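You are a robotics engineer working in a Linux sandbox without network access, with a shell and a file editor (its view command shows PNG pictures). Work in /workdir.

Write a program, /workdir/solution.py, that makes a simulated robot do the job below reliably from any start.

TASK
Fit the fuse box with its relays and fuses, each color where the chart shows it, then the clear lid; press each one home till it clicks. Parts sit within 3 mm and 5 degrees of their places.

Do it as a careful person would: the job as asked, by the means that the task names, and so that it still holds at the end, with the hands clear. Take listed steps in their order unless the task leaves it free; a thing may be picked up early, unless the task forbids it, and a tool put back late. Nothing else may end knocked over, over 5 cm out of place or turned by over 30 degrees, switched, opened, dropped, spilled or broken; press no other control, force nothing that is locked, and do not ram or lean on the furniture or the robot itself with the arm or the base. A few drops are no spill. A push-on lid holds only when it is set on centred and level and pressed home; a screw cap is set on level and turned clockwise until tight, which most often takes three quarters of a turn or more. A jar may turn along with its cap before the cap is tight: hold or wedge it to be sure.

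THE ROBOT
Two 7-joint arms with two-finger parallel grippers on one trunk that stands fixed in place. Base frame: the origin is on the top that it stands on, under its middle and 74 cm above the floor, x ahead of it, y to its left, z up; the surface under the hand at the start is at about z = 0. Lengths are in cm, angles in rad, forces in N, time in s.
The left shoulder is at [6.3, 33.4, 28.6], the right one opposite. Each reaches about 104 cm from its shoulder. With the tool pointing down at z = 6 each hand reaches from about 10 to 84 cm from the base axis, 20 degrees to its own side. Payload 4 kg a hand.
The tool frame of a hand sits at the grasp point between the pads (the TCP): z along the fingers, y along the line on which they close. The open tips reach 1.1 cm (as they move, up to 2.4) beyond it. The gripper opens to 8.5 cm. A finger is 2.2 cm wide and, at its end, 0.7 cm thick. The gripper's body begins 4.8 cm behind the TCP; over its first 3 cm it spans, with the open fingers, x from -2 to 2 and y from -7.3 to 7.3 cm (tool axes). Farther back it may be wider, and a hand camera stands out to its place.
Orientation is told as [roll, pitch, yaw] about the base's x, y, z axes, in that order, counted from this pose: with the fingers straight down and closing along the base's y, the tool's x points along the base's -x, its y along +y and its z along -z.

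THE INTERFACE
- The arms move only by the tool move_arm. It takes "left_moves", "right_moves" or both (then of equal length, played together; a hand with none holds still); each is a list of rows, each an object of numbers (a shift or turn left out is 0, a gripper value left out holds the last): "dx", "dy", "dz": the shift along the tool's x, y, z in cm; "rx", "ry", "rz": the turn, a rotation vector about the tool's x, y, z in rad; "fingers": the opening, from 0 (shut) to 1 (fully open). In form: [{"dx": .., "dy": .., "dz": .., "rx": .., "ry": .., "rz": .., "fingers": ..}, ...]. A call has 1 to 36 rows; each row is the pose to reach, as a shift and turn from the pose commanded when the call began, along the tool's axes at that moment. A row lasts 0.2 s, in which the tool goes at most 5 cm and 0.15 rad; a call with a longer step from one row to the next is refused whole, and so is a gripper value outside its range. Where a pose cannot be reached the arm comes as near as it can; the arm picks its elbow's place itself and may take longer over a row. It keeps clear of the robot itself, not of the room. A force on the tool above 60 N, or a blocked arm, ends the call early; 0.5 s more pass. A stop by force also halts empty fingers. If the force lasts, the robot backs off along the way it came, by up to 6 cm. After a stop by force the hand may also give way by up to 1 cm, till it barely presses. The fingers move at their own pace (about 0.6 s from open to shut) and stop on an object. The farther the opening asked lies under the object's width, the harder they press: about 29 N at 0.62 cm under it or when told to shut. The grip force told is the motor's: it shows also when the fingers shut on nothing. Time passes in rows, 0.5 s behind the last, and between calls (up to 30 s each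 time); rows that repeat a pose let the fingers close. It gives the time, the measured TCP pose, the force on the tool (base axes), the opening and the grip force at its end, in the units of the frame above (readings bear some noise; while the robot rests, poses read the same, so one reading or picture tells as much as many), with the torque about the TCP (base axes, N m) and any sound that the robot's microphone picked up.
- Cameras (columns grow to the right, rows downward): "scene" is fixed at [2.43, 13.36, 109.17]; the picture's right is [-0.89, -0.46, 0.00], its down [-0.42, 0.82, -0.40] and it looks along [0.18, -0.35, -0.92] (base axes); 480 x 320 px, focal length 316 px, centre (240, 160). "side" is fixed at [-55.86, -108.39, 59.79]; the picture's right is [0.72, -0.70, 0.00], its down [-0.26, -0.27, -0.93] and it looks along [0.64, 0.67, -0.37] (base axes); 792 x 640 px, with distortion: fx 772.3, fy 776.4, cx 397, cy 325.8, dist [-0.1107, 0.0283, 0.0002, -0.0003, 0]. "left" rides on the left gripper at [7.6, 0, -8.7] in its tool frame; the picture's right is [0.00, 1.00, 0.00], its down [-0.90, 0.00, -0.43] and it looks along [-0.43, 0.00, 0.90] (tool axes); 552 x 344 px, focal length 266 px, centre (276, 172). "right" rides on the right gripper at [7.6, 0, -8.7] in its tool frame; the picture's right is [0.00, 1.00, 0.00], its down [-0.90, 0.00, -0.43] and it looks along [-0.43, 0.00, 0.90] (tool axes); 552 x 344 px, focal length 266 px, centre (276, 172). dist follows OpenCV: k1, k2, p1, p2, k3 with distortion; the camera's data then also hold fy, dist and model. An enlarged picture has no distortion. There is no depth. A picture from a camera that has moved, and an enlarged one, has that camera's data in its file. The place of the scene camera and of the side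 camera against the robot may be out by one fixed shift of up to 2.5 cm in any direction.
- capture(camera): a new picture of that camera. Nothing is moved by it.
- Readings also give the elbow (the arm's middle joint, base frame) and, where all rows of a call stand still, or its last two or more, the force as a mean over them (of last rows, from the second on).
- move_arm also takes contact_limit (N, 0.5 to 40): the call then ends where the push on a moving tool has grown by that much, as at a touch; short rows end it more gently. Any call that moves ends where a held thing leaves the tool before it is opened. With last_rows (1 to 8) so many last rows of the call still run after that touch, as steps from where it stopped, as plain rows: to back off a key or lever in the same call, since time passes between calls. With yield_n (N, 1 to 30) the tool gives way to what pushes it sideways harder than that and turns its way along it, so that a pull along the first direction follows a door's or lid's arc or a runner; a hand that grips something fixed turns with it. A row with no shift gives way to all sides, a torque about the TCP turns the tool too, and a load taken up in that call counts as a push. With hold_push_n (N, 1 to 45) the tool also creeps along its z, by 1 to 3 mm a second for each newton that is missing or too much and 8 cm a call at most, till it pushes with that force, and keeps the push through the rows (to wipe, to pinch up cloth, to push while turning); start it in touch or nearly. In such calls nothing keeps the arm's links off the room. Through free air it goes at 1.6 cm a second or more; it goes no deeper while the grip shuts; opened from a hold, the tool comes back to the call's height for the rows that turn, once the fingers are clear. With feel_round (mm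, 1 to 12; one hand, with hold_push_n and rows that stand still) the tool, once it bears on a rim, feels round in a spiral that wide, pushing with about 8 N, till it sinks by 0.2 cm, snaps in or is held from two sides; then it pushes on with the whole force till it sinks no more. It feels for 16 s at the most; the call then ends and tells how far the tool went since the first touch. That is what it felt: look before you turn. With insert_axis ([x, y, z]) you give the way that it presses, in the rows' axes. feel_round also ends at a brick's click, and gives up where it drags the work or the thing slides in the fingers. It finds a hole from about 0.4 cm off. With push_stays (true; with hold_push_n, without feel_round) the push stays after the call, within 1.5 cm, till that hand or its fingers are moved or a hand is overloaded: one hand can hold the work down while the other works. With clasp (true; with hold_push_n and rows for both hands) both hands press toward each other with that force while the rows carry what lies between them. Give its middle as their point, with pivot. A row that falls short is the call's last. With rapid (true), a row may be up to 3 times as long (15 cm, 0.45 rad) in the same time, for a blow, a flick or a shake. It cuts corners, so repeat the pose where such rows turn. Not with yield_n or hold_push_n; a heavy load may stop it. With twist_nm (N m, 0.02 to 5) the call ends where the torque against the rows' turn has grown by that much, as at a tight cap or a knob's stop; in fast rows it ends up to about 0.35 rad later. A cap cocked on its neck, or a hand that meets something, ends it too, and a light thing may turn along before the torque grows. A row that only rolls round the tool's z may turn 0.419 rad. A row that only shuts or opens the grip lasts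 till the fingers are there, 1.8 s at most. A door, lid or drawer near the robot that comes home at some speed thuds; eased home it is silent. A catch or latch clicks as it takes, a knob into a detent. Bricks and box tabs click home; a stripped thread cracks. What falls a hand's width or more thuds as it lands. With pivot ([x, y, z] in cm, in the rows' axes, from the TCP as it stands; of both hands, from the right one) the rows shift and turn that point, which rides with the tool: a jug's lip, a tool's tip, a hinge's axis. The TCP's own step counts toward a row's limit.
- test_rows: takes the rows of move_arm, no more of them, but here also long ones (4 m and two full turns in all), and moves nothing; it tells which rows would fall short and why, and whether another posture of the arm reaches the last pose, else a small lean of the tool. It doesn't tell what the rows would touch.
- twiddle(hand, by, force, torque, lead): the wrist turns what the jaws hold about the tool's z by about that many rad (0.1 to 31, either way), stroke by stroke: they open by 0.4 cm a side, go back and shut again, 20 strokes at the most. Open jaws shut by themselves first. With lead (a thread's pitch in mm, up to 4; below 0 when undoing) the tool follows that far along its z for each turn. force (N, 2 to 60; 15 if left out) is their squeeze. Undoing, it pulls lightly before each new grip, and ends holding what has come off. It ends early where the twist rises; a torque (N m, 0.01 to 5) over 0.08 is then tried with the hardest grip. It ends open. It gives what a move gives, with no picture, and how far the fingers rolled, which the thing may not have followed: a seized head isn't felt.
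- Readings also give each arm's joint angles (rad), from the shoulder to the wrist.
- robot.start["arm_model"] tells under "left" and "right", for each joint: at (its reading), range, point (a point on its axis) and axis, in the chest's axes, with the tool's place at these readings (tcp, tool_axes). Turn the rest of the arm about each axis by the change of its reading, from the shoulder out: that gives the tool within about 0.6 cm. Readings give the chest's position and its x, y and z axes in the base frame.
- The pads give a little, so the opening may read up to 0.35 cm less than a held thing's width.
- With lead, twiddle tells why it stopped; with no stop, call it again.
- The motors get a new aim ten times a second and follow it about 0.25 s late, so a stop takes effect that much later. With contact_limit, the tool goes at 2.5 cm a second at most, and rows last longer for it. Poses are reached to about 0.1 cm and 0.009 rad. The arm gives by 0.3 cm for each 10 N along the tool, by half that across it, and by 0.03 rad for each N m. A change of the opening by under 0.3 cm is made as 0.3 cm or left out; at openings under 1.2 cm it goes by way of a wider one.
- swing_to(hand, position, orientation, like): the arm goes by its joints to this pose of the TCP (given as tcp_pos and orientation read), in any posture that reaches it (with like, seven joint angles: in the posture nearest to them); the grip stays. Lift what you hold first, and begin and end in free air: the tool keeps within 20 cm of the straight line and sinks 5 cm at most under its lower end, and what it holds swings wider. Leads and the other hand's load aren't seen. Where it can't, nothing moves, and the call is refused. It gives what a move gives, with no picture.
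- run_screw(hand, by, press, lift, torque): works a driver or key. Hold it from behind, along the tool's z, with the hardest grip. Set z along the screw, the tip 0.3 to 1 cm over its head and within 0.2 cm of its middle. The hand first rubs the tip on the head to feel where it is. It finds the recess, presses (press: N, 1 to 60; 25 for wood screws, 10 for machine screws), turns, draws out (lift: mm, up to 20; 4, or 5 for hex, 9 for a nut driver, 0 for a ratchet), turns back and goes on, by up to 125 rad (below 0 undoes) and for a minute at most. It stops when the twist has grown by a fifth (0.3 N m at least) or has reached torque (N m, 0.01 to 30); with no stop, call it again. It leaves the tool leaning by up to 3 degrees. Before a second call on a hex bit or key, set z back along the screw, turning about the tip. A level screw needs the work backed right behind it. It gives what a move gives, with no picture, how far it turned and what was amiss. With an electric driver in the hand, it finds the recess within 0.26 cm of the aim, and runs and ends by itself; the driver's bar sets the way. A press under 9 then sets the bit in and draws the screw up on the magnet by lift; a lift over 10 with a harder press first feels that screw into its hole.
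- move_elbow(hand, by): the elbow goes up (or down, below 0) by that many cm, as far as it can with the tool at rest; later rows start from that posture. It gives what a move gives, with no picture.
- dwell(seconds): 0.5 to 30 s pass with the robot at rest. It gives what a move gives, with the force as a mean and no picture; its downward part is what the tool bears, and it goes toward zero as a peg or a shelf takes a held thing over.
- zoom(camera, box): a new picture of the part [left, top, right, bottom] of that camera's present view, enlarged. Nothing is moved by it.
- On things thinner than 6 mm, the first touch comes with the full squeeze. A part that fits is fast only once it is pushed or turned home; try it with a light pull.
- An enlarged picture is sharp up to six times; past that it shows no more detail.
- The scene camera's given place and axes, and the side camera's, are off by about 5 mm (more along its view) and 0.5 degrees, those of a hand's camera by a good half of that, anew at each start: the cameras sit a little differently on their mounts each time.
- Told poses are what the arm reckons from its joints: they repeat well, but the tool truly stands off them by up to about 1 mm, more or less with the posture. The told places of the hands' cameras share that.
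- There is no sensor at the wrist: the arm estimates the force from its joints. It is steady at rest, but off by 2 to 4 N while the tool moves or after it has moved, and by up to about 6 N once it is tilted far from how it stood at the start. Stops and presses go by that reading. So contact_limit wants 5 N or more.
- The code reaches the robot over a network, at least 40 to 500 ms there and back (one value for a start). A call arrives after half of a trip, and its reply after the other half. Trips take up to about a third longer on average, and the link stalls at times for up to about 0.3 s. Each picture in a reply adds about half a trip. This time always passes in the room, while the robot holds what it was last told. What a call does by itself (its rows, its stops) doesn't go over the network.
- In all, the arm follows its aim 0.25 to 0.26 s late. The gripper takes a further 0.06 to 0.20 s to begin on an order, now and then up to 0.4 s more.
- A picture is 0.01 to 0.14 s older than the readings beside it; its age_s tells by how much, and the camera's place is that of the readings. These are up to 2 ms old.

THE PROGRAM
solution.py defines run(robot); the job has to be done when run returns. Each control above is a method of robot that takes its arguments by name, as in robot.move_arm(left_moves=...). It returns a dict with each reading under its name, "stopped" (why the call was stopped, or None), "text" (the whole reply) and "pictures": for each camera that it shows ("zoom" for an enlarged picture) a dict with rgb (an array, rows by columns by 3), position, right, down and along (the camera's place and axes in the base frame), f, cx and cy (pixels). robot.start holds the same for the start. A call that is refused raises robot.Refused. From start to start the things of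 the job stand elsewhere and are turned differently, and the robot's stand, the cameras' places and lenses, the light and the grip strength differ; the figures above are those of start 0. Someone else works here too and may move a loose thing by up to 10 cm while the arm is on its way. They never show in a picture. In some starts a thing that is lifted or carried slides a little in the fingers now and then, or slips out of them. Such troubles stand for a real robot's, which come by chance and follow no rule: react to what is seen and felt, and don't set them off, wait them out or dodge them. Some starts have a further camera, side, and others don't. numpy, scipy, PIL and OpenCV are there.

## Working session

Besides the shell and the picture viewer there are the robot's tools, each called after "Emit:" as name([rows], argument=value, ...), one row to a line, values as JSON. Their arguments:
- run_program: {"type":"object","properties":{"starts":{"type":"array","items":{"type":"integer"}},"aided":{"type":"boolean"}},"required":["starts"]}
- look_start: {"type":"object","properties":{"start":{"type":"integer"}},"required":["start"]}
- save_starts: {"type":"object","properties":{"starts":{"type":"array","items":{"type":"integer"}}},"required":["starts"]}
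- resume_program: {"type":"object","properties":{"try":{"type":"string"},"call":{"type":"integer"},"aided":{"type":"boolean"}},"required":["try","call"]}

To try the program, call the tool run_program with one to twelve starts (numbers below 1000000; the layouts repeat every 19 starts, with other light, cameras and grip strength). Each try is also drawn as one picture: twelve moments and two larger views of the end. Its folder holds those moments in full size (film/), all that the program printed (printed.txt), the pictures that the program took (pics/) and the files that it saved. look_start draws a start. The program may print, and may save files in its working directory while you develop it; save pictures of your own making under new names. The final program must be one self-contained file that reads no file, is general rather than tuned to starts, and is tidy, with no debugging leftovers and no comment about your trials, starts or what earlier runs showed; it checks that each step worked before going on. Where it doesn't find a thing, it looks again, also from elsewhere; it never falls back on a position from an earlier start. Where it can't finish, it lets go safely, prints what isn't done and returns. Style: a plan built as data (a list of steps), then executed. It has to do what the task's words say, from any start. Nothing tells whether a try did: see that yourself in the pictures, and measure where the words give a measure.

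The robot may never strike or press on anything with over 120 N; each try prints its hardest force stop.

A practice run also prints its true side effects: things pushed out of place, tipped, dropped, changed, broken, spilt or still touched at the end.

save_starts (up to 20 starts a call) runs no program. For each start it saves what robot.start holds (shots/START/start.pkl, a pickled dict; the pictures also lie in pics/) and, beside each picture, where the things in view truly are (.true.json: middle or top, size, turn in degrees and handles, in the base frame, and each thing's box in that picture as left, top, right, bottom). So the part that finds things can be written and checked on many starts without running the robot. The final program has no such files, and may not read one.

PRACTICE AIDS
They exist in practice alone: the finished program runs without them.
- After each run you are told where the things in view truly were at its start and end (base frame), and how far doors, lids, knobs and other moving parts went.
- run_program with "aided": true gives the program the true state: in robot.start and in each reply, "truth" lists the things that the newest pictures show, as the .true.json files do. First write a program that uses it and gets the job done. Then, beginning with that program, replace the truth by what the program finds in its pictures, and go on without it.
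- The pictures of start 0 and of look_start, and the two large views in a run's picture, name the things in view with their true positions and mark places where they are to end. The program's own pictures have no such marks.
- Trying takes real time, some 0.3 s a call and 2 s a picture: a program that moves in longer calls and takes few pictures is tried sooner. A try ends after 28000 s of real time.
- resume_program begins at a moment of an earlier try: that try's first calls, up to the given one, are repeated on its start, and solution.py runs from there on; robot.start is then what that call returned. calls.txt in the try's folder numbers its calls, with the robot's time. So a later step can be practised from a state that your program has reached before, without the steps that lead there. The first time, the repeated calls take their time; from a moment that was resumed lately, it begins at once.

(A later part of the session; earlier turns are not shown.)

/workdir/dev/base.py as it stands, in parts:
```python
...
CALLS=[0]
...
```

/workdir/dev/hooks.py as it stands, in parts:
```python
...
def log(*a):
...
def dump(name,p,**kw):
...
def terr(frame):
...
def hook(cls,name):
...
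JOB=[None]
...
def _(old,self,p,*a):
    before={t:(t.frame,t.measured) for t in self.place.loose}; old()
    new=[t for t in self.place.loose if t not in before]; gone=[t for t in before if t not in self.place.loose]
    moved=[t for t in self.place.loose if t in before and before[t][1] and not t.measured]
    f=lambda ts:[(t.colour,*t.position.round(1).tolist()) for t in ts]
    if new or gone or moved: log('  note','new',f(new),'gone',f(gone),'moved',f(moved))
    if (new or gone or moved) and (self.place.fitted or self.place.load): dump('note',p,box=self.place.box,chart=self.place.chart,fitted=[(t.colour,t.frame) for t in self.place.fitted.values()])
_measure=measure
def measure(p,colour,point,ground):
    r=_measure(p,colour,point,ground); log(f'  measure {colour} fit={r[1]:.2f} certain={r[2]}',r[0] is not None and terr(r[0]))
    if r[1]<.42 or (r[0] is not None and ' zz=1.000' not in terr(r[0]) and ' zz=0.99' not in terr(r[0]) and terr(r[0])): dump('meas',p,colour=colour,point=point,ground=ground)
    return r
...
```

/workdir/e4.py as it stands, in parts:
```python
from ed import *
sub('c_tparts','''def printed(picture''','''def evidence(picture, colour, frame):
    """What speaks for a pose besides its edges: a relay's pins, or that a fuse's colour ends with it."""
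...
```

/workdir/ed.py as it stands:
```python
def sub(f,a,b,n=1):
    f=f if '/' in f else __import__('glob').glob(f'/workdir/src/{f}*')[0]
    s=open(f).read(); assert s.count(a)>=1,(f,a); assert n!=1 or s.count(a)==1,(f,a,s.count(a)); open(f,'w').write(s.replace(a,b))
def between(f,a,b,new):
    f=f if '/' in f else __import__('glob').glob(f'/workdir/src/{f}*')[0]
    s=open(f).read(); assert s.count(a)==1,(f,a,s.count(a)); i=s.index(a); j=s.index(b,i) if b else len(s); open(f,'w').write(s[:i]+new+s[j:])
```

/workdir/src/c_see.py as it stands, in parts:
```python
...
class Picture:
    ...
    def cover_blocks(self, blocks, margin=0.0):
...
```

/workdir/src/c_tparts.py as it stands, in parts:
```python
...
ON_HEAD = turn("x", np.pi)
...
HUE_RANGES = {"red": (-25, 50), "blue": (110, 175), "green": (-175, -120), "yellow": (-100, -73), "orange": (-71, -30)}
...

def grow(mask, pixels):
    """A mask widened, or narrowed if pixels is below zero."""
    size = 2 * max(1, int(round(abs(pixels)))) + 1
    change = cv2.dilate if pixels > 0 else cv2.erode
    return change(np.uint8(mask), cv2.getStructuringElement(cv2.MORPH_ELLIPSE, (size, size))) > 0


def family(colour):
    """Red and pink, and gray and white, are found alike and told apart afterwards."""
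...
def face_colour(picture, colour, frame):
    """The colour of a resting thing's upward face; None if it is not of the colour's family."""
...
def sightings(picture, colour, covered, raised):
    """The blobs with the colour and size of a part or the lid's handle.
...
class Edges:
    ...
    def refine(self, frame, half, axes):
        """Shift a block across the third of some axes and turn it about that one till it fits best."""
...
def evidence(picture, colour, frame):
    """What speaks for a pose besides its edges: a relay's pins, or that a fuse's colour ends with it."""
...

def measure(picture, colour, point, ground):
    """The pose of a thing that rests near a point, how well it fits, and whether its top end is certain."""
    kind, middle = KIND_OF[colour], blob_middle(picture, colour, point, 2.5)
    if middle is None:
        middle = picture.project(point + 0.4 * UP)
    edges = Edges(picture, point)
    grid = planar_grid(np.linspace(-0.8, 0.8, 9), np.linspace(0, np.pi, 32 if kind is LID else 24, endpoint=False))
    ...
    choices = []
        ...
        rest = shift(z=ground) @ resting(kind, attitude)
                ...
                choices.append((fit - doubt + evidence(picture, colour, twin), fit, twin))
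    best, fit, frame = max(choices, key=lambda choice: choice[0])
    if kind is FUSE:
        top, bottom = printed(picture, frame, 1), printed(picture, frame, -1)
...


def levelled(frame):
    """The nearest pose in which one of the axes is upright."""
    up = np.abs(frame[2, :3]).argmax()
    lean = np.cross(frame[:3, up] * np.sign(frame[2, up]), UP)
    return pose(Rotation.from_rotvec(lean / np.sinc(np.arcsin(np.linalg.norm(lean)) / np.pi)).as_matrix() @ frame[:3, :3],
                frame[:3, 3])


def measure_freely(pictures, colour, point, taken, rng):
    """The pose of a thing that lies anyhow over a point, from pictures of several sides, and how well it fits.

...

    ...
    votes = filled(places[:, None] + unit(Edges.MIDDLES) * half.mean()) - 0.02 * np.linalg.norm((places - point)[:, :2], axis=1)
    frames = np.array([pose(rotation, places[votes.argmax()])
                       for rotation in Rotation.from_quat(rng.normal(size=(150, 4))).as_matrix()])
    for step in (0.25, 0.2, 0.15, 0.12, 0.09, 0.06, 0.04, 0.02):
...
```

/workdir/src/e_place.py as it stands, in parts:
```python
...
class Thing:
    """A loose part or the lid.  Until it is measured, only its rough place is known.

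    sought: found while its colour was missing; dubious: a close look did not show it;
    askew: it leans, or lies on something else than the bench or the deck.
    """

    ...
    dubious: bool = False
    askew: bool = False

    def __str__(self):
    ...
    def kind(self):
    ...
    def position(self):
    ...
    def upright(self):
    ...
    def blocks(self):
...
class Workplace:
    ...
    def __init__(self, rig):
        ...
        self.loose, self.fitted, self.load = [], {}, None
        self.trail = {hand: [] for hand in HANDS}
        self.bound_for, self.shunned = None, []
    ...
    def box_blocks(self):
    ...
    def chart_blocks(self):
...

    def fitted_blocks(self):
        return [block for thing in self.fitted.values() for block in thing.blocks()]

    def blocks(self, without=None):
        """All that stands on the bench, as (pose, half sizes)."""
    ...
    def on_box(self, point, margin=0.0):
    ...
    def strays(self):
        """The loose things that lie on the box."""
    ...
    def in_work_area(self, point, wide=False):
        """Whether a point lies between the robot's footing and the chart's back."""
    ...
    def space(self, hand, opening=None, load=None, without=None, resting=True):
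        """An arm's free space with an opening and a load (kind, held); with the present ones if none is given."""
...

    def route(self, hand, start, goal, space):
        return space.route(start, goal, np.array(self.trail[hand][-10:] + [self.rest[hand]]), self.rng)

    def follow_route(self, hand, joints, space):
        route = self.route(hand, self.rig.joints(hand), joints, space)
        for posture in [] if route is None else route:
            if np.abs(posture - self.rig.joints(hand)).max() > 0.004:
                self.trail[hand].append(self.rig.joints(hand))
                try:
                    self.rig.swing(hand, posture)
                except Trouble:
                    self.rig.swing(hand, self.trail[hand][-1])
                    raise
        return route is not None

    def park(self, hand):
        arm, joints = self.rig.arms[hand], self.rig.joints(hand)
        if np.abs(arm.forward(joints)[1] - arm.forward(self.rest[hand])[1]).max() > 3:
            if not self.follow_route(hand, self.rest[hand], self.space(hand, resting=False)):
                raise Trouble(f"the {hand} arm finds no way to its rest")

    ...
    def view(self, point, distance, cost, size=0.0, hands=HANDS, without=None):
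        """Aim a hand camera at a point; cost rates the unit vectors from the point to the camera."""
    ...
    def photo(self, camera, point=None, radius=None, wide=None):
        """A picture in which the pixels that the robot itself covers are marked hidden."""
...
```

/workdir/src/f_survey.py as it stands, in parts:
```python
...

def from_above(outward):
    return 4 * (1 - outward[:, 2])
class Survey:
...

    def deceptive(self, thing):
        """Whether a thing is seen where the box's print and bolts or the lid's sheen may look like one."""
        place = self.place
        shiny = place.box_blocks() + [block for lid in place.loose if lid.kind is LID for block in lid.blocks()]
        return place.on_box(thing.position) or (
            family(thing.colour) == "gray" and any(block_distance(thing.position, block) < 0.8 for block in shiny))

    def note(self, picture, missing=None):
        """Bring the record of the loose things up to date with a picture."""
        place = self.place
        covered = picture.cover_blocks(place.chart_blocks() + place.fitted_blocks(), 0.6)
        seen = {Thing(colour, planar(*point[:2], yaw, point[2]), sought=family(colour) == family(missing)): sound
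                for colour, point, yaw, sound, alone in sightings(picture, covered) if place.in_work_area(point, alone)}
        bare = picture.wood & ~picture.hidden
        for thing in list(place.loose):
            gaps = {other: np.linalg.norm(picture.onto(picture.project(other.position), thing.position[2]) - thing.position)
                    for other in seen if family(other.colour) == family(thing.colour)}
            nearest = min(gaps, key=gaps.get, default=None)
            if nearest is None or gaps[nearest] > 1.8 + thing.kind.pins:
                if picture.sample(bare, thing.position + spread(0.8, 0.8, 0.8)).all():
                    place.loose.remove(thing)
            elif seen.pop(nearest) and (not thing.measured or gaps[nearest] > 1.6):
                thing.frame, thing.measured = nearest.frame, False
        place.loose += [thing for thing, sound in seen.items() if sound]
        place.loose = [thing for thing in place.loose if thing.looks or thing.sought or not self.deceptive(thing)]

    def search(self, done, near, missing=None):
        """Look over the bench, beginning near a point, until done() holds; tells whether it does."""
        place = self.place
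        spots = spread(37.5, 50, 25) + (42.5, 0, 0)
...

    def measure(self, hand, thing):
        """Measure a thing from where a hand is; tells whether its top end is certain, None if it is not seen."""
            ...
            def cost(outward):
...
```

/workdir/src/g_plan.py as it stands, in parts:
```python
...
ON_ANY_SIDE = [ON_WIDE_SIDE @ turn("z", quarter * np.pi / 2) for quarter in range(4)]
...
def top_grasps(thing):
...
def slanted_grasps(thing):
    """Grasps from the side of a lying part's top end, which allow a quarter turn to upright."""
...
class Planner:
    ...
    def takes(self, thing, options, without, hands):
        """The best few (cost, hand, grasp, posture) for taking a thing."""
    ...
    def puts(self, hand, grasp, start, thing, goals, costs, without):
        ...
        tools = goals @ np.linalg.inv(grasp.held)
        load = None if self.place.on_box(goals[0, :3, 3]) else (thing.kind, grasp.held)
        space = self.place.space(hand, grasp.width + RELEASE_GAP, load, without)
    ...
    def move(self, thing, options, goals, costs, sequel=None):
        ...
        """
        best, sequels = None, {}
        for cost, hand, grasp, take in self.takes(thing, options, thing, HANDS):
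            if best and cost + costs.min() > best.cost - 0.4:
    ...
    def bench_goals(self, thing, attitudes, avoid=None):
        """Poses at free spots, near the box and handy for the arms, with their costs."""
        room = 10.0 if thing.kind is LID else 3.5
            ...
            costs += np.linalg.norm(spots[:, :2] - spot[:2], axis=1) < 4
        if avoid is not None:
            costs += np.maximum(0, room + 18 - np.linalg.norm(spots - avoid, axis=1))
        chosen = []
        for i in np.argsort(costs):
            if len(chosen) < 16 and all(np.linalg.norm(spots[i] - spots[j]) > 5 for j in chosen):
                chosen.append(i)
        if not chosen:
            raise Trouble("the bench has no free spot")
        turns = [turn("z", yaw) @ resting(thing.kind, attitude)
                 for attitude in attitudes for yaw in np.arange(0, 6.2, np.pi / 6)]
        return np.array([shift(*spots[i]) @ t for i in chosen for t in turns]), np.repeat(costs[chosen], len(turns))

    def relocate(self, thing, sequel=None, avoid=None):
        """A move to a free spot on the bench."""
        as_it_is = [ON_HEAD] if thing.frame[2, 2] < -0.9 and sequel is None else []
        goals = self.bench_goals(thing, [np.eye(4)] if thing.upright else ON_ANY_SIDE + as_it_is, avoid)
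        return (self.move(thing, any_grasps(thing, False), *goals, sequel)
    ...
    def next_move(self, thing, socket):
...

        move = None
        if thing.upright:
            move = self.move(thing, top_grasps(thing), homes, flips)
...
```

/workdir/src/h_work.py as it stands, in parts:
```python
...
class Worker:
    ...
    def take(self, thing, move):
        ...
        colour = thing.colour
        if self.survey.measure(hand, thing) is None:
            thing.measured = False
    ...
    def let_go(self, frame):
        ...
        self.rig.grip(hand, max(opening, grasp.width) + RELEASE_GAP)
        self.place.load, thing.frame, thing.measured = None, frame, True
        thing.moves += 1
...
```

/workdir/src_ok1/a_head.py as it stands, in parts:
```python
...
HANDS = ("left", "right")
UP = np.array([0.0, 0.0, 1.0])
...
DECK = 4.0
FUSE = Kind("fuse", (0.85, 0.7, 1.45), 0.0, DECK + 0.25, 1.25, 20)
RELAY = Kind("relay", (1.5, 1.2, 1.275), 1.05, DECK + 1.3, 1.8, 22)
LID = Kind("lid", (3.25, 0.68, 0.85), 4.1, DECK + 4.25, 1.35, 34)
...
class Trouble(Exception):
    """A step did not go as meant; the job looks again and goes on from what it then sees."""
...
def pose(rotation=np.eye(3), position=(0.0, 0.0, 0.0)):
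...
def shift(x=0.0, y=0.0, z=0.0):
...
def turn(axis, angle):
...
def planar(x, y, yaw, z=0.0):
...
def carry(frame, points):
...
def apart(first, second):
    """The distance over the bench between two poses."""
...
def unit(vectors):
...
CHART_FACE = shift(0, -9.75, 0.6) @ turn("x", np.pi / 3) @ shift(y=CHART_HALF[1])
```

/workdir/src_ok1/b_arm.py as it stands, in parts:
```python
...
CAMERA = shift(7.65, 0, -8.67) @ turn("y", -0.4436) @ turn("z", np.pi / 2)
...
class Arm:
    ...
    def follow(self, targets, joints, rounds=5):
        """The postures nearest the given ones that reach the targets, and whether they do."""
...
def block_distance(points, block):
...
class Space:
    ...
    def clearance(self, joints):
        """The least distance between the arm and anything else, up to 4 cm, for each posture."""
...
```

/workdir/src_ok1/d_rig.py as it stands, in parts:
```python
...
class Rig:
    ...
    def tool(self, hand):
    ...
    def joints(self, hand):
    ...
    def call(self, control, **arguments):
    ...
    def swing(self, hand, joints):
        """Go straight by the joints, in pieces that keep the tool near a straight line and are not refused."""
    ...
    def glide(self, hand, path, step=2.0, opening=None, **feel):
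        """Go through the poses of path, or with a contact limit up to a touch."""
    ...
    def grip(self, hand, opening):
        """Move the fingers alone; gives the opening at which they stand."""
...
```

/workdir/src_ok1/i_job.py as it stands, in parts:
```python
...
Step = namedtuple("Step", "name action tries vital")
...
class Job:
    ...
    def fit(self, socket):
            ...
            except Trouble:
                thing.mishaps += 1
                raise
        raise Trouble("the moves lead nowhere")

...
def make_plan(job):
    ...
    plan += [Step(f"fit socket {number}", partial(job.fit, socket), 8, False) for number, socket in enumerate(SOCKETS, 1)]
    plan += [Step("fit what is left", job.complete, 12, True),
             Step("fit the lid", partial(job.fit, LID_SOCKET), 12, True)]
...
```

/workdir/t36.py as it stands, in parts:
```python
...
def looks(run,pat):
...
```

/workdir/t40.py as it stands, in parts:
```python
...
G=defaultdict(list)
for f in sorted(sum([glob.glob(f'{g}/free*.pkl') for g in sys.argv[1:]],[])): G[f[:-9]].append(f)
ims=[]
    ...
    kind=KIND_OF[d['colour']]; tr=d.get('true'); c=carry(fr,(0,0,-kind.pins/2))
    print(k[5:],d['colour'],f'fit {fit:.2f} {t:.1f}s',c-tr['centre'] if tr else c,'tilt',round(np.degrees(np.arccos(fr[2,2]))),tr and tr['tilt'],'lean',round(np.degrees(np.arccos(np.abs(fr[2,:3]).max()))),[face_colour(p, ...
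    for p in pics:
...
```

```bash
cd /workdir && cat > e5.py <<'E'
from ed import *
between('c_tparts','def levelled','def measure_freely','''def levelled(frame):
    """The nearest pose in which one of the axes is upright."""
    up, rotation = np.abs(frame[2, :3]).argmax(), frame[:3, :3] * [[1], [1], [0]]
    rotation[:, up] = np.sign(frame[2, up]) * UP
    left, _, right = np.linalg.svd(rotation)
    return pose(left @ right, frame[:3, 3])


''')
sub('c_tparts','''def grow(mask''','''def leaning(frame):
    return np.abs(frame[2, :3]).max() < 0.999


def grow(mask''')
sub('c_tparts','''def measure(picture, colour, point, ground):
    """The pose of a thing that rests near a point, how well it fits, and whether its top end is certain."""
''','''def measure(picture, colour, point, ground, known=None):
    """The pose of a thing that rests near a point, how well it fits, and whether its top end is certain.

    A pose that is known from earlier pictures is preferred as long as it fits about as well.
    """
''')
sub('c_tparts','''    best, fit, frame = max(choices, key=lambda choice: choice[0])
''','''    if known is not None:
        frame, fit = edges.refine(known, kind.half, picture.frame if leaning(known) else np.eye(4))
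        choices.append((fit + 0.06 + 0.15 * leaning(known) + evidence(picture, colour, frame), fit, frame))
    best, fit, frame = max(choices, key=lambda choice: choice[0])
''')
sub('e_','''    askew: bool = False
''','')
sub('e_','''    sought: found while its colour was missing; dubious: a close look did not show it;
    askew: it leans, or lies on something else than the bench or the deck.
''','''    sought: it was found while its colour was missing; dubious: a close look did not show it.
''')
sub('e_','''    def fitted_blocks(self):
        return [block for thing in self.fitted.values() for block in thing.blocks()]
''','''    def fitted_blocks(self, colour=None):
        """The fitted things; with a colour, only those that look like it."""
        return [block for thing in self.fitted.values() for block in thing.blocks()
                if colour is None or family(thing.colour) == family(colour)]

    def lid_blocks(self):
        return [block for thing in self.loose if thing.kind is LID for block in thing.blocks()]
''')
between('f_','    def deceptive(','        bare = ','''    def deceptive(self, thing):
        """Whether a thing is seen where the box's print and bolts or the lid's sheen may look like one."""
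        place = self.place
        gap = min(block_distance(thing.position, block) for block in place.box_blocks() + place.lid_blocks())
        return place.on_box(thing.position) or (family(thing.colour) == "gray" and gap < 0.8)

    def sight(self, picture, missing):
        """The things that a picture shows, and for each whether it is seen well enough to go by.

        A missing colour is also sought at the chart's foot, on the lid and among the fitted parts.
        """
        place, seen = self.place, {}
        usual = picture.cover_blocks(place.chart_blocks() + place.fitted_blocks(), 0.6)
        for colour in (*HUE_RANGES, "gray", "black"):
            sought, covered, raised = colour == family(missing), usual, picture.deck
            if sought:
                panel = place.chart @ CHART_FACE, (19, 10.8, 0)
                covered = picture.cover_blocks([panel] + place.fitted_blocks(colour), 0.3)
                raised = raised | picture.cover_blocks([(frame @ shift(z=half[2]), (*half[:2], 0))
                                                        for frame, half in place.lid_blocks()])
            for name, point, yaw, sound, alone in sightings(picture, colour, covered, raised):
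                if place.in_work_area(point, alone):
                    seen[Thing(name, planar(*point[:2], yaw, point[2]), sought=sought)] = sound
        return seen

    def note(self, picture, missing=None):
        """Bring the record of the loose things up to date with a picture."""
        place, seen = self.place, self.sight(picture, missing)
''')
between('f_','    def measure(self, hand, thing)',None,'''    def record(self, thing, frame, colours):
        """Enter a thing's measured pose, and the colours that its upward face showed."""
        thing.looks += filter(None, colours)
        thing.colour = max(thing.looks[::-1], key=thing.looks.count)
        thing.frame, thing.measured, thing.dubious = frame, True, False
        self.place.loose = [other for other in self.place.loose if other is thing
                            or np.linalg.norm(other.position - thing.position) > 1.2]

    def measure(self, hand, thing):
        """Measure a thing from where a hand is; gives the fit (0 if it is not seen) and whether its top end is certain."""
        place = self.place
        wide = place.photo(hand)
        before, known = thing.frame, thing.measured
        self.note(wide)
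        if thing not in place.loose:
            raise Trouble(f"the {thing} is not where it was")
        picture = place.photo(hand, thing.position, 2.2 + max(thing.kind.half), wide)
        ground = thing.bottom if thing.measured else DECK * (thing.position[2] > DECK + thing.kind.pins)
        frame, fit, certain = measure(picture, thing.colour, thing.position, ground, before if thing.measured else None)
        colour = face_colour(picture, thing.colour, frame) if fit > 0.3 else None
        if colour is None and not (known and fit > 0.4 and apart(frame, before) < 0.4):
            return 0.0, False
        if known and apart(frame, before) < 1.5:
            twins = [np.eye(4), turn("z", np.pi)] + [turn("x", np.pi), turn("y", np.pi)] * (not certain)
            frame = max((frame @ twin for twin in twins), key=lambda twin: (twin * before)[:3, :3].sum())
        self.record(thing, frame, [colour])
        return fit, certain

    def fresh_view(self, thing, point, tried, cost=from_above):
        """Aim a hand camera at a thing from a side that is not yet among those tried; gives that hand."""
        hand = self.place.view(point, 30 if thing.kind is LID else 23,
                               lambda outward: cost(outward) + sum(4 * (outward @ other > 0.9) for other in tried),
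                               1.2, without=thing)
        tried.append(unit(carry(self.rig.tool(hand), CAMERA[:3, 3]) - point))
        return hand

    def look_round(self, thing):
        """Measure a thing that may lean or lie on something, by pictures from three sides."""
        place, tried, pictures = self.place, [], []
        point = np.append(thing.position[:2], max(thing.position[2], 3.5))
        for _ in range(3):
            hand = self.fresh_view(thing, point, tried)
            pictures.append(place.photo(hand, point, 4 + max(thing.kind.half), place.photo(hand)))
        taken = place.box_blocks()[:1] + place.fitted_blocks()
        frame, fit = measure_freely(pictures, thing.colour, point, taken, place.rng)
        colours = [face_colour(picture, thing.colour, frame) for picture in pictures]
        if fit < 0.35 or not any(colours):
            thing.measured, thing.dubious = False, True
            if self.deceptive(thing):
                place.loose.remove(thing)
            raise Trouble(f"the {thing} is not to be made out")
        self.record(thing, frame, colours)

    def inspect(self, thing):
        """Look closely at a thing, from several sides if need be, until its pose is known."""
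        def end_on(outward):
            axis = thing.frame[:3, 2 if thing.measured else 0]
            return from_above(outward) + 12 * np.maximum(0, 0.55 - np.abs(outward @ axis)) * (thing.kind is FUSE)

        tried = []
        fit, certain = self.measure(self.fresh_view(thing, thing.position, tried, end_on), thing)
        if fit < 0.55 or thing.mishaps > 1 or thing in self.place.strays():
            self.look_round(thing)
            certain = thing.kind is not FUSE or thing in self.place.strays()
        while not certain and len(tried) < 4:
            _, certain = self.measure(self.fresh_view(thing, thing.position, tried, end_on), thing)
''')
sub('h_','if self.survey.measure(hand, thing) is None:','if not self.survey.measure(hand, thing)[0]:')
sub('h_','self.place.load, thing.frame, thing.measured = None, frame, True','self.place.load, thing.frame, thing.measured = None, frame, not leaning(thing.frame)')
sub('i_','''                thing.mishaps += 1
''','''                thing.mishaps += 1
                thing.measured &= thing.mishaps < 2
''')
E
python3 e5.py; sed -i 's/np.arccos(fr\[2,2\])/np.arccos(fr[2,2].clip(-1,1))/; s/np.arccos(np.abs(fr\[2,:3\]).max())/np.arccos(min(1,np.abs(fr[2,:3]).max()))/' t40.py; python3 t40.py runs/021_start7; cat t16.py
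```

```text
021_start7/free00 white fit 0.62 2.4s [-0.002 -0.043  0.   ] tilt 90 90 lean 0 ['white', 'white', 'gray']
021_start7/free01 orange fit 0.78 2.7s [ 0.007 -0.091  0.   ] tilt 90 90 lean 0 ['orange', 'orange', 'orange']
021_start7/free02 gray fit 0.83 2.7s [-0.04  -0.048  0.   ] tilt 90 90 lean 0 ['gray', 'gray', 'gray']
021_start7/free03 gray fit 0.48 3.4s [-0.04  -0.051  0.   ] tilt 180 180 lean 0 ['gray', 'gray', 'gray']
021_start7/free04 green fit 1.00 2.4s [ 0.059 -0.01  -0.016] tilt 90 90 lean 0 ['green', 'green', 'green']
021_start7/free05 yellow fit 0.95 2.4s [ 0.025 -0.03   0.   ] tilt 90 90 lean 0 ['yellow', 'yellow', 'yellow']
021_start7/free06 pink fit 0.95 2.6s [-0.008 -0.08  -0.05 ] tilt 90 90 lean 0 ['pink', 'pink', 'pink']
021_start7/free07 blue fit 1.02 2.7s [ 0.059 -0.001  0.   ] tilt 90 90 lean 0 ['blue', 'blue', 'blue']
021_start7/free08 yellow fit 0.72 2.7s [ 0.078 -0.061  0.   ] tilt 90 90 lean 0 ['yellow', 'yellow', 'yellow']
021_start7/free09 red fit 0.95 2.8s [ 0.024 -0.034 -0.05 ] tilt 90 90 lean 0 ['red', 'red', 'red']
021_start7/free10 red fit 0.94 2.7s [-0.032 -0.05   0.   ] tilt 90 90 lean 0 ['red', 'red', 'red']
021_start7/free11 pink fit 0.92 2.6s [ 0.032 -0.058  0.015] tilt 90 90 lean 0 ['pink', 'pink', 'pink']
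021_start7/free12 blue fit 1.01 2.4s [-0.035 -0.038 -0.05 ] tilt 90 90 lean 0 ['blue', 'blue', 'blue']
021_start7/free13 green fit 0.92 2.4s [-0.001 -0.098 -0.05 ] tilt 90 90 lean 0 ['green', 'green', 'green']
from ld import *
import re
class Fake:
    class Refused(Exception): pass
    def __init__(s,st): s.start=pickle.load(open(f'shots/{st}/start.pkl','rb'))
def true_frame(t):
    k=KIND_OF['black' if 'lid' in t['name'] else t['name'].split()[0]]
    if k is LID: return planar(*t['centre'][:2],np.radians(t['yaw']),t['centre'][2]+2.05)
    return shift(*t['centre'])@turn('z',np.radians(t['yaw']))@turn('x',np.radians(t['tilt']))@shift(z=k.pins/2)
def world(st):
    tr={}
    for f in glob.glob(f'shots/{st}/pics/*.true.json'):
        for t in json.load(open(f))['things']: tr[t['name'],round(t['centre'][0]),round(t['centre'][1])]=t
    rig=Rig(Fake(st)); place=Workplace(rig); place.doubt=0
    ch=[t for t in tr.values() if 'chart' in t['name']][0]
    place.chart=planar(*ch['centre'][:2],np.radians(ch['yaw']))
    p=Picture(rig.readings['pictures']['scene'],np.eye(4))
    b,sc=find_box(p,shift(45,0),45)
    if (carry(np.linalg.inv(b),place.chart[:3,3]))[1]<0: b=b@turn('z',np.pi)
    place.box=b
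    tmp=[Thing('black' if 'lid' in t['name'] else t['name'].split()[0],true_frame(t),True) for t in tr.values() if 'chart' not in t['name']]
    seen=sightings(p,np.zeros(p.shape,bool),np.zeros(p.shape,bool)); d=[]
    for t in tmp:
        c=[s for s in seen if s[0]==t.colour and np.linalg.norm(s[1][:2]-t.position[:2])<4 and t.kind is FUSE]
        if c and np.linalg.norm(t.position-place.box[:3,3])<35: d.append(t.position[:2]-c[0][1][:2])
    place.box=shift(*np.median(d,0))@b
    place.fence_in(place.box,WORK_SPAN)
    things=[Thing('black' if 'lid' in t['name'] else t['name'].split()[0],true_frame(t),True) for t in tr.values() if 'chart' not in t['name']]
    return rig,place,things,sc
LEN=[]
COL=['gray', 'orange', 'white', 'gray', 'green', 'pink', 'red', 'blue', 'yellow', 'blue', 'pink', 'yellow', 'red', 'green']
if __name__=='__main__':
  for st in map(int,sys.argv[1:]):
    rig,place,things,sc=world(st); place.loose=things
    rig.readings=dict(rig.readings)
    for h in HANDS: rig.readings[h+'_joint angles']=place.rest[h]
    pl=Planner(place); t0=time.time(); out=[]
    for col,so in list(zip(COL,SOCKETS))+[('black',Socket(LID,0,0))]:
        c=[t for t in place.loose if t.colour==col]
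        if not c: out.append(col+':missing'); continue
        t=c[0]; txt=''
        for n in range(4):
            m=pl.next_move(t,so)
            if m is None: txt+=f'!FAIL{t.position.round()}'; break
            if abs(np.linalg.inv(m.grasp.tool)@t.frame-m.grasp.held).max()>.01: txt+='s'
            txt+=m.hand[0].upper()+(str(int(m.cost)) if m.cost>6 else '')
            t1=time.time(); j0=rig.joints(m.hand)
            for nm,a,b,sp in (('a',j0,m.take,place.space(m.hand,m.grasp.opening)),('b',m.take,m.put,place.space(m.hand,m.grasp.width,(t.kind,m.grasp.held),t))):
                r=place.route(m.hand,a,b,sp)
                if r is None: txt+='!'+nm; pickle.dump((st,m.hand,a,b,sp.rods,sp.blocks,sp.low_blocks,sp.tool_balls),open(f'dev/rf_{st}_{len(out)}_{n}{nm}.pkl','wb'))
                else: LEN.append((len(r),np.abs(np.diff(np.vstack([a,r]),axis=0)).max(1).sum(),time.time()-t1))
            for h in HANDS: rig.readings[h+'_joint angles']=place.rest[h]
            rig.readings[m.hand+'_joint angles']=m.put
            t.frame=m.goal
            if place.on_box(t.position):
                place.loose.remove(t); place.fitted[so]=t
                if (t.frame*place.box)[0,0]+(t.frame*place.box)[1,0]<0 and col!='black': txt+='f'
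                break
        out.append(txt)
    print(st,xyz(place.box),round(sc,2),' '.join(out),round(time.time()-t0,1),np.mean(LEN,0),flush=True)
```

```bash
cd /workdir && cat > e6.py <<'E'
from ed import *
sub('c_tparts','''    frames = np.array([pose(rotation, places[votes.argmax()])
                       for rotation in Rotation.from_quat(rng.normal(size=(150, 4))).as_matrix()])''',
'''    frames = np.array([pose(rotation, start) for start in (places[votes.argmax()], point)
                       for rotation in Rotation.from_quat(rng.normal(size=(100, 4))).as_matrix()])''')
sub('f_','measure_freely(pictures, thing.colour, point, taken','measure_freely(pictures, thing.colour, thing.position, taken')
between('f_','    def fresh_view','    def look_round','''    def fresh_view(self, point, distance, tried, cost=from_above, without=None):
        """Aim a hand camera at a point from a side that is not yet among those tried; gives that hand."""
        hand = self.place.view(point, distance, lambda outward: cost(outward) + sum(4 * (outward @ other > 0.9) for other in tried),
                               1.2, without=without)
        tried.append(unit(carry(self.rig.tool(hand), CAMERA[:3, 3]) - point))
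        return hand

''')
sub('f_','hand = self.fresh_view(thing, point, tried)','hand = self.fresh_view(point, VIEW_DISTANCE[thing.kind], tried, without=thing)')
between('f_','        tried = []\n        fit, certain',None,'''        def look():
            return self.measure(self.fresh_view(thing.position, VIEW_DISTANCE[thing.kind], tried, end_on, thing), thing)

        tried = []
        fit, certain = look()
        if fit < 0.55 or thing.mishaps > 1 or thing in self.place.strays():
            self.look_round(thing)
            certain = thing.kind is not FUSE or thing in self.place.strays()
        while not certain and len(tried) < 4:
            _, certain = look()

    def check_fitted(self):
        """Look at the box till each part has shown its colour in its socket; one that doesn't counts as loose."""
        place, tried, unseen = self.place, [], dict(self.place.fitted)
        middle = carry(place.box, (0, 0, DECK))
        while unseen and len(tried) < 3:
            hand = self.fresh_view(middle + UP, 28, tried)
            picture = place.photo(hand, middle, 12, place.photo(hand))
            unseen = {socket: thing for socket, thing in unseen.items()
                      if face_colour(picture, thing.colour, thing.frame) != thing.colour}
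        for socket, thing in unseen.items():
            del place.fitted[socket]
            place.loose.append(Thing(thing.colour, thing.frame, sought=True))
''')
sub('f_','''def from_above''','''VIEW_DISTANCE = {FUSE: 23, RELAY: 23, LID: 30}


def from_above''')
sub('i_','''    plan += [Step("fit what is left"''','''    plan += [Step("check the fitted parts", job.survey.check_fitted, 2, False),
             Step("fit what is left"''')
# planner
sub('g_','''        best, sequels = None, {}
        for cost, hand, grasp, take in self.takes(thing, options, thing, HANDS):''','''        best, sequels = None, {}
        for cost, hand, grasp, take in self.takes(thing, options, thing, HANDS) if len(goals) else ():''')
sub('g_','''        """Poses at free spots, near the box and handy for the arms, with their costs."""''',
'''        """Poses at free spots, near the box and handy for the arms, with their costs; well away from a point to avoid."""''')
between('g_','        if avoid is not None:','        turns = ','''        if avoid is not None:
            away = np.linalg.norm((spots - avoid)[:, :2], axis=1)
            costs += np.maximum(0, room + 18 - away) / 2
            costs[away < np.linalg.norm((thing.position - avoid)[:2]) + 4] = np.inf
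        chosen = []
        for i in np.argsort(costs)[:np.isfinite(costs).sum()]:
            if len(chosen) < 16 and all(np.linalg.norm(spots[i] - spots[j]) > 5 for j in chosen):
                chosen.append(i)
''')
sub('g_','''        return np.array([shift(*spots[i]) @ t for i in chosen for t in turns]), np.repeat(costs[chosen], len(turns))''',
'''        goals = np.array([shift(*spots[i]) @ t for i in chosen for t in turns])
        return goals.reshape(-1, 4, 4), np.repeat(costs[chosen], len(turns))''')
sub('g_','''        load = None if self.place.on_box(goals[0, :3, 3]) else (thing.kind, grasp.held)''',
'''        load = None if any(map(self.place.on_box, goals[:1, :3, 3])) else (thing.kind, grasp.held)''')
sub('g_','''        as_it_is = [ON_HEAD] if thing.frame[2, 2] < -0.9 and sequel is None else []
        goals = self.bench_goals(thing, [np.eye(4)] if thing.upright else ON_ANY_SIDE + as_it_is, avoid)''',
'''        as_it_is = [ON_HEAD] if thing.frame[2, 2] < -0.7 and sequel is None else []
        goals = self.bench_goals(thing, [np.eye(4)] if thing.upright else ON_ANY_SIDE + as_it_is, avoid)''')
between('g_','        move = None\n        if thing.upright',None,'''        move, settled = None, thing.kind is LID or not (leaning(thing.frame) or thing in self.place.strays())
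        if settled and thing.upright:
            move = self.move(thing, top_grasps(thing), homes, flips)
        elif settled and abs(thing.frame[2, 2]) < 0.5:
            move = self.move(thing, slanted_grasps(thing), *self.bench_goals(thing, [np.eye(4)]), seating)
        return (move or self.relocate(thing, seating if thing.upright else standing)
                or self.relocate(thing, avoid=thing.position))
''')
sub('./t16.py','seen=sightings(p,np.zeros(p.shape,bool),np.zeros(p.shape,bool))','seen=sum([sightings(p,c,np.zeros(p.shape,bool),np.zeros(p.shape,bool)) for c in HUE_RANGES],[])')
E
python3 e6.py; cat both.sh; bash both.sh 2>&1 | cut -c1-170; cat o1.txt o2.txt | cut -c1-170
```

```text
(python3 t16.py 0 1 2 3 4 5 6 7 8 > o1.txt 2>&1 &) ; python3 t16.py 9 10 11 12 13 14 15 16 17 18 > o2.txt 2>&1; while pgrep -f t16.py >/dev/null; do sleep 2; done; cat o1.txt o2.txt | cut -d']' -f2-
 0.91 RRR LLL LLL LLL LL LLL LLL R6RR RRR RRR RRR RRR RRR RRR R 24.2 [1.19  1.56  0.049]
 0.9 RRR L6RR L6R RRR RRR R6R RRR RRR LLR RR RR RRR R6RR RR6L L 37.2 [1.259 1.823 0.068]
 0.92 RRR L6LR RRR RRR L6R RRR LLR RRR RRR RRRR RRR RR sRRR LRR LR 87.1 [1.23  1.789 0.066]
 0.83 RRL LLL LL LLL RR RR RR RRR RRR RLL LLL RR RRR RR RR 21.7 [1.213 1.79  0.065]
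 0.56 LL LRR RRR LLL RRR RR RRR R6R RRR L6R RRR RRR RR RR L 36.0 [1.209 1.797 0.061]
 0.89 LL LLL RRR LLL LL LL LL LL LL LRR LLL RR RLL green:missing LL 17.0 [1.212 1.793 0.059]
 0.84 RRR sRRR RRR RRR LLL LRR sL6LL LL RL RRR LL LLL LLL LLL L 31.7 [1.227 1.782 0.062]
 0.91 LLL LLL LL R10RR RR RR RRR RR RRL RR RRR LLL LLL LLL L 14.2 [1.228 1.776 0.06 ]
 0.87 LLL LLL LLL LLL LL RR RRR LL LLL RR L6L LL LL LL LL 15.8 [1.222 1.789 0.058]
 0.83 LLL LL LLL LLL LLL LL LL L9L LLL LL LL LL LLL LLL L6L 17.7 [1.189 1.679 0.049]
 0.84 LLL LL LLL LRL LLL LL LLL LL LLL LLL LLL LLL RR RRR RR 20.7 [1.143 1.715 0.048]
 0.8 LLL LLL LLL LLL LLL LLL LLL LLL LL LLL LLL LL RRR RRR LL 25.8 [1.168 1.727 0.051]
 0.88 LLL LL LLL LLL R6R RR RR LRR RR RRR RLL RRR RR RR RR 21.1 [1.167 1.742 0.052]
 0.85 L12!aL LLL LRR RRR RR RRR LLL LLL LL LR R7R LL R8RR RRR R 63.2 [1.205 1.763 0.092]
 0.81 LLL LLL LLL LL LL LL LL LL LLL LLL LLL LLL LL RR LL 18.5 [1.205 1.761 0.085]
 0.86 RRR RRR LLL LLL LLR RLL LLL LL LL LLR RR LR RRR RRR L 27.2 [1.203 1.735 0.08 ]
 0.86 RRR RR RRR L9L LLL LLL RR LLL R8LL LL LLL LLL LL LLL L 22.5 [1.219 1.769 0.078]
 0.87 RRR RRR LLL LLL LL LLL RRR R7R RRR RR RR L6L LL RR L 14.0 [1.215 1.755 0.074]
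 0.88 LL LL RRR LLL LLL LRR RRR RRR RRR RRR RRR LL LLL R6R L 14.6 [1.208 1.737 0.07 ]
0 [ 28.9  -7.5 -91.1] 0.91 RRR LLL LLL LLL LL LLL LLL R6RR RRR RRR RRR RRR RRR RRR R 24.2 [1.19  1.56  0.049]
1 [ 23.8  -7.8 -88.9] 0.9 RRR L6RR L6R RRR RRR R6R RRR RRR LLR RR RR RRR R6RR RR6L L 37.2 [1.259 1.823 0.068]
2 [ 18.7  17.1 -90.8] 0.92 RRR L6LR RRR RRR L6R RRR LLR RRR RRR RRRR RRR RR sRRR LRR LR 87.1 [1.23  1.789 0.066]
3 [ 52.8   6.8 179.2] 0.83 RRL LLL LL LLL RR RR RR RRR RRR RLL LLL RR RRR RR RR 21.7 [1.213 1.79  0.065]
4 [ 28.6  26.  -86.3] 0.56 LL LRR RRR LLL RRR RR RRR R6R RRR L6R RRR RRR RR RR L 36.0 [1.209 1.797 0.061]
5 [ 52.5   6.4 178.5] 0.89 LL LLL RRR LLL LL LL LL LL LL LRR LLL RR RLL green:missing LL 17.0 [1.212 1.793 0.059]
6 [ 23.5   2.3 -89.3] 0.84 RRR sRRR RRR RRR LLL LRR sL6LL LL RL RRR LL LLL LLL LLL L 31.7 [1.227 1.782 0.062]
7 [ 23.1  -7.7 -91.8] 0.91 LLL LLL LL R10RR RR RR RRR RR RRL RR RRR LLL LLL LLL L 14.2 [1.228 1.776 0.06 ]
8 [ 52.    6.4 179.3] 0.87 LLL LLL LLL LLL LL RR RRR LL LLL RR L6L LL LL LL LL 15.8 [1.222 1.789 0.058]
9 [  51.5    6.2 -176.1] 0.83 LLL LL LLL LLL LLL LL LL L9L LLL LL LL LL LLL LLL L6L 17.7 [1.189 1.679 0.049]
10 [ 52.7   6.6 178.5] 0.84 LLL LL LLL LRL LLL LL LLL LL LLL LLL LLL LLL RR RRR RR 20.7 [1.143 1.715 0.048]
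11 [  51.8    6.6 -177.5] 0.8 LLL LLL LLL LLL LLL LLL LLL LLL LL LLL LLL LL RRR RRR LL 25.8 [1.168 1.727 0.051]
12 [ 52.3   6.1 178.9] 0.88 LLL LL LLL LLL R6R RR RR LRR RR RRR RLL RRR RR RR RR 21.1 [1.167 1.742 0.052]
13 [ 28.4  -7.2 -89.3] 0.85 L12!aL LLL LRR RRR RR RRR LLL LLL LL LR R7R LL R8RR RRR R 63.2 [1.205 1.763 0.092]
14 [ 52.7   6.3 177.5] 0.81 LLL LLL LLL LL LL LL LL LL LLL LLL LLL LLL LL RR LL 18.5 [1.205 1.761 0.085]
15 [ 28.7  15.9 -87.5] 0.86 RRR RRR LLL LLL LLR RLL LLL LL LL LLR RR LR RRR RRR L 27.2 [1.203 1.735 0.08 ]
16 [ 23.5  -7.4 -93.2] 0.86 RRR RR RRR L9L LLL LLL RR LLL R8LL LL LLL LLL LL LLL L 22.5 [1.219 1.769 0.078]
17 [ 28.4   2.9 -90.7] 0.87 RRR RRR LLL LLL LL LLL RRR R7R RRR RR RR L6L LL RR L 14.0 [1.215 1.755 0.074]
18 [ 28.6   6.2 -88.2] 0.88 LL LL RRR LLL LLL LRR RRR RRR RRR RRR RRR LL LLL R6R L 14.6 [1.208 1.737 0.07 ]
```

```bash
cd /workdir && cat > e7.py <<'E'
from ed import *
between('e_','    def route(self, hand, start','    def park(','''    def route(self, hand, start, goal, space):
        """The postures on a way between two others, or None; they are kept as hints for later ways."""
        route = space.route(start, goal, np.array(self.familiar[hand] + [self.rest[hand]]), self.rng)
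        if route is not None:
            self.familiar[hand] = (self.familiar[hand] + [start, *route[:-1]])[-20:]
        return route

    def follow_route(self, hand, joints, space):
        route = self.route(hand, self.rig.joints(hand), joints, space)
        for posture in [] if route is None else route:
            before = self.rig.joints(hand)
            if np.abs(posture - before).max() > 0.004:
                try:
                    self.rig.swing(hand, posture)
                except Trouble:
                    self.rig.swing(hand, before)
                    raise
        return route is not None

''')
sub('e_','self.trail = ','self.familiar = ')
sub('dev/hooks.py','''def measure(p,colour,point,ground):
    r=_measure(p,colour,point,ground); log(''','''QUIET=[False]
_free=measure_freely
def measure_freely(ps,colour,point,taken,rng):
    QUIET[0]=True
    try: r=_free(ps,colour,point,taken,rng)
    finally: QUIET[0]=False
    log(f'  FREE {colour} fit={r[1]:.2f}',r[0][:3,3],r[0][2,:3],terr(r[0]))
    for i,p in enumerate(ps): dump(f'free{CALLS[0]:04d}_{i}',p,colour=colour,point=point,taken=taken,box=JOB[0].place.box)
    return r
def measure(p,colour,point,ground,known=None):
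    r=_measure(p,colour,point,ground,known)
    if QUIET[0]: return r
    log(''')
sub('dev/hooks.py',"dump('meas',p,colour=colour,point=point,ground=ground)","dump('meas',p,colour=colour,point=point,ground=ground,known=known)")
sub('dev/hooks.py',"if new or gone or moved: log('  note'","if new or gone or moved: log('  note',*a")
E
python3 e7.py; sed -i 's/G\[f\[:-9\]\]/G[f[:f.rindex("_")]]/' t40.py; cat > dev/r5.py <<'E'
DROPPED=set(); DR=[None]
@hook(Worker,'set_in')
def _(old,self,socket,goal):
    place,rig=self.place,self.rig; hand,thing,grasp,_=place.load
    if DR[0] is None: DR[0]=np.random.default_rng(int(abs(place.box[0,3])*1e5))
    rng=DR[0]
    if socket in DROPPED or (socket.kind is FUSE and rng.random()<.35): DROPPED.add(socket); return old()
    DROPPED.add(socket); T=rig.tool(hand)
    for _ in range(20):
        t=shift(*rng.uniform(-3.5,3.5,2),-rng.choice([0,3,4.5]))@T
        j,ok=rig.arms[hand].follow(t,rig.joints(hand))
        if ok[0] and place.space(hand).clearance(j)[0]>.1: break
    else: return old()
    rig.glide(hand,[t]); rig.grip(hand,grasp.width+1); rig.call('dwell',seconds=.6); rig.glide(hand,[T]); rig.grip(hand,0); place.photo(hand); place.photo('scene')
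    c=[x for x in rig.truth if x['name'].split()[-1]==thing.kind.name and (thing.kind is LID or x['name']==str(thing))]
    log('DROP',thing,t[:3,3],'->',[(carry(np.linalg.inv(place.box),x['centre']).round(1).tolist(),x['tilt']) for x in c])
    raise Trouble('forced drop')
E
./mk dev/hooks.py dev/r5.py
```

```text
(no output)
```

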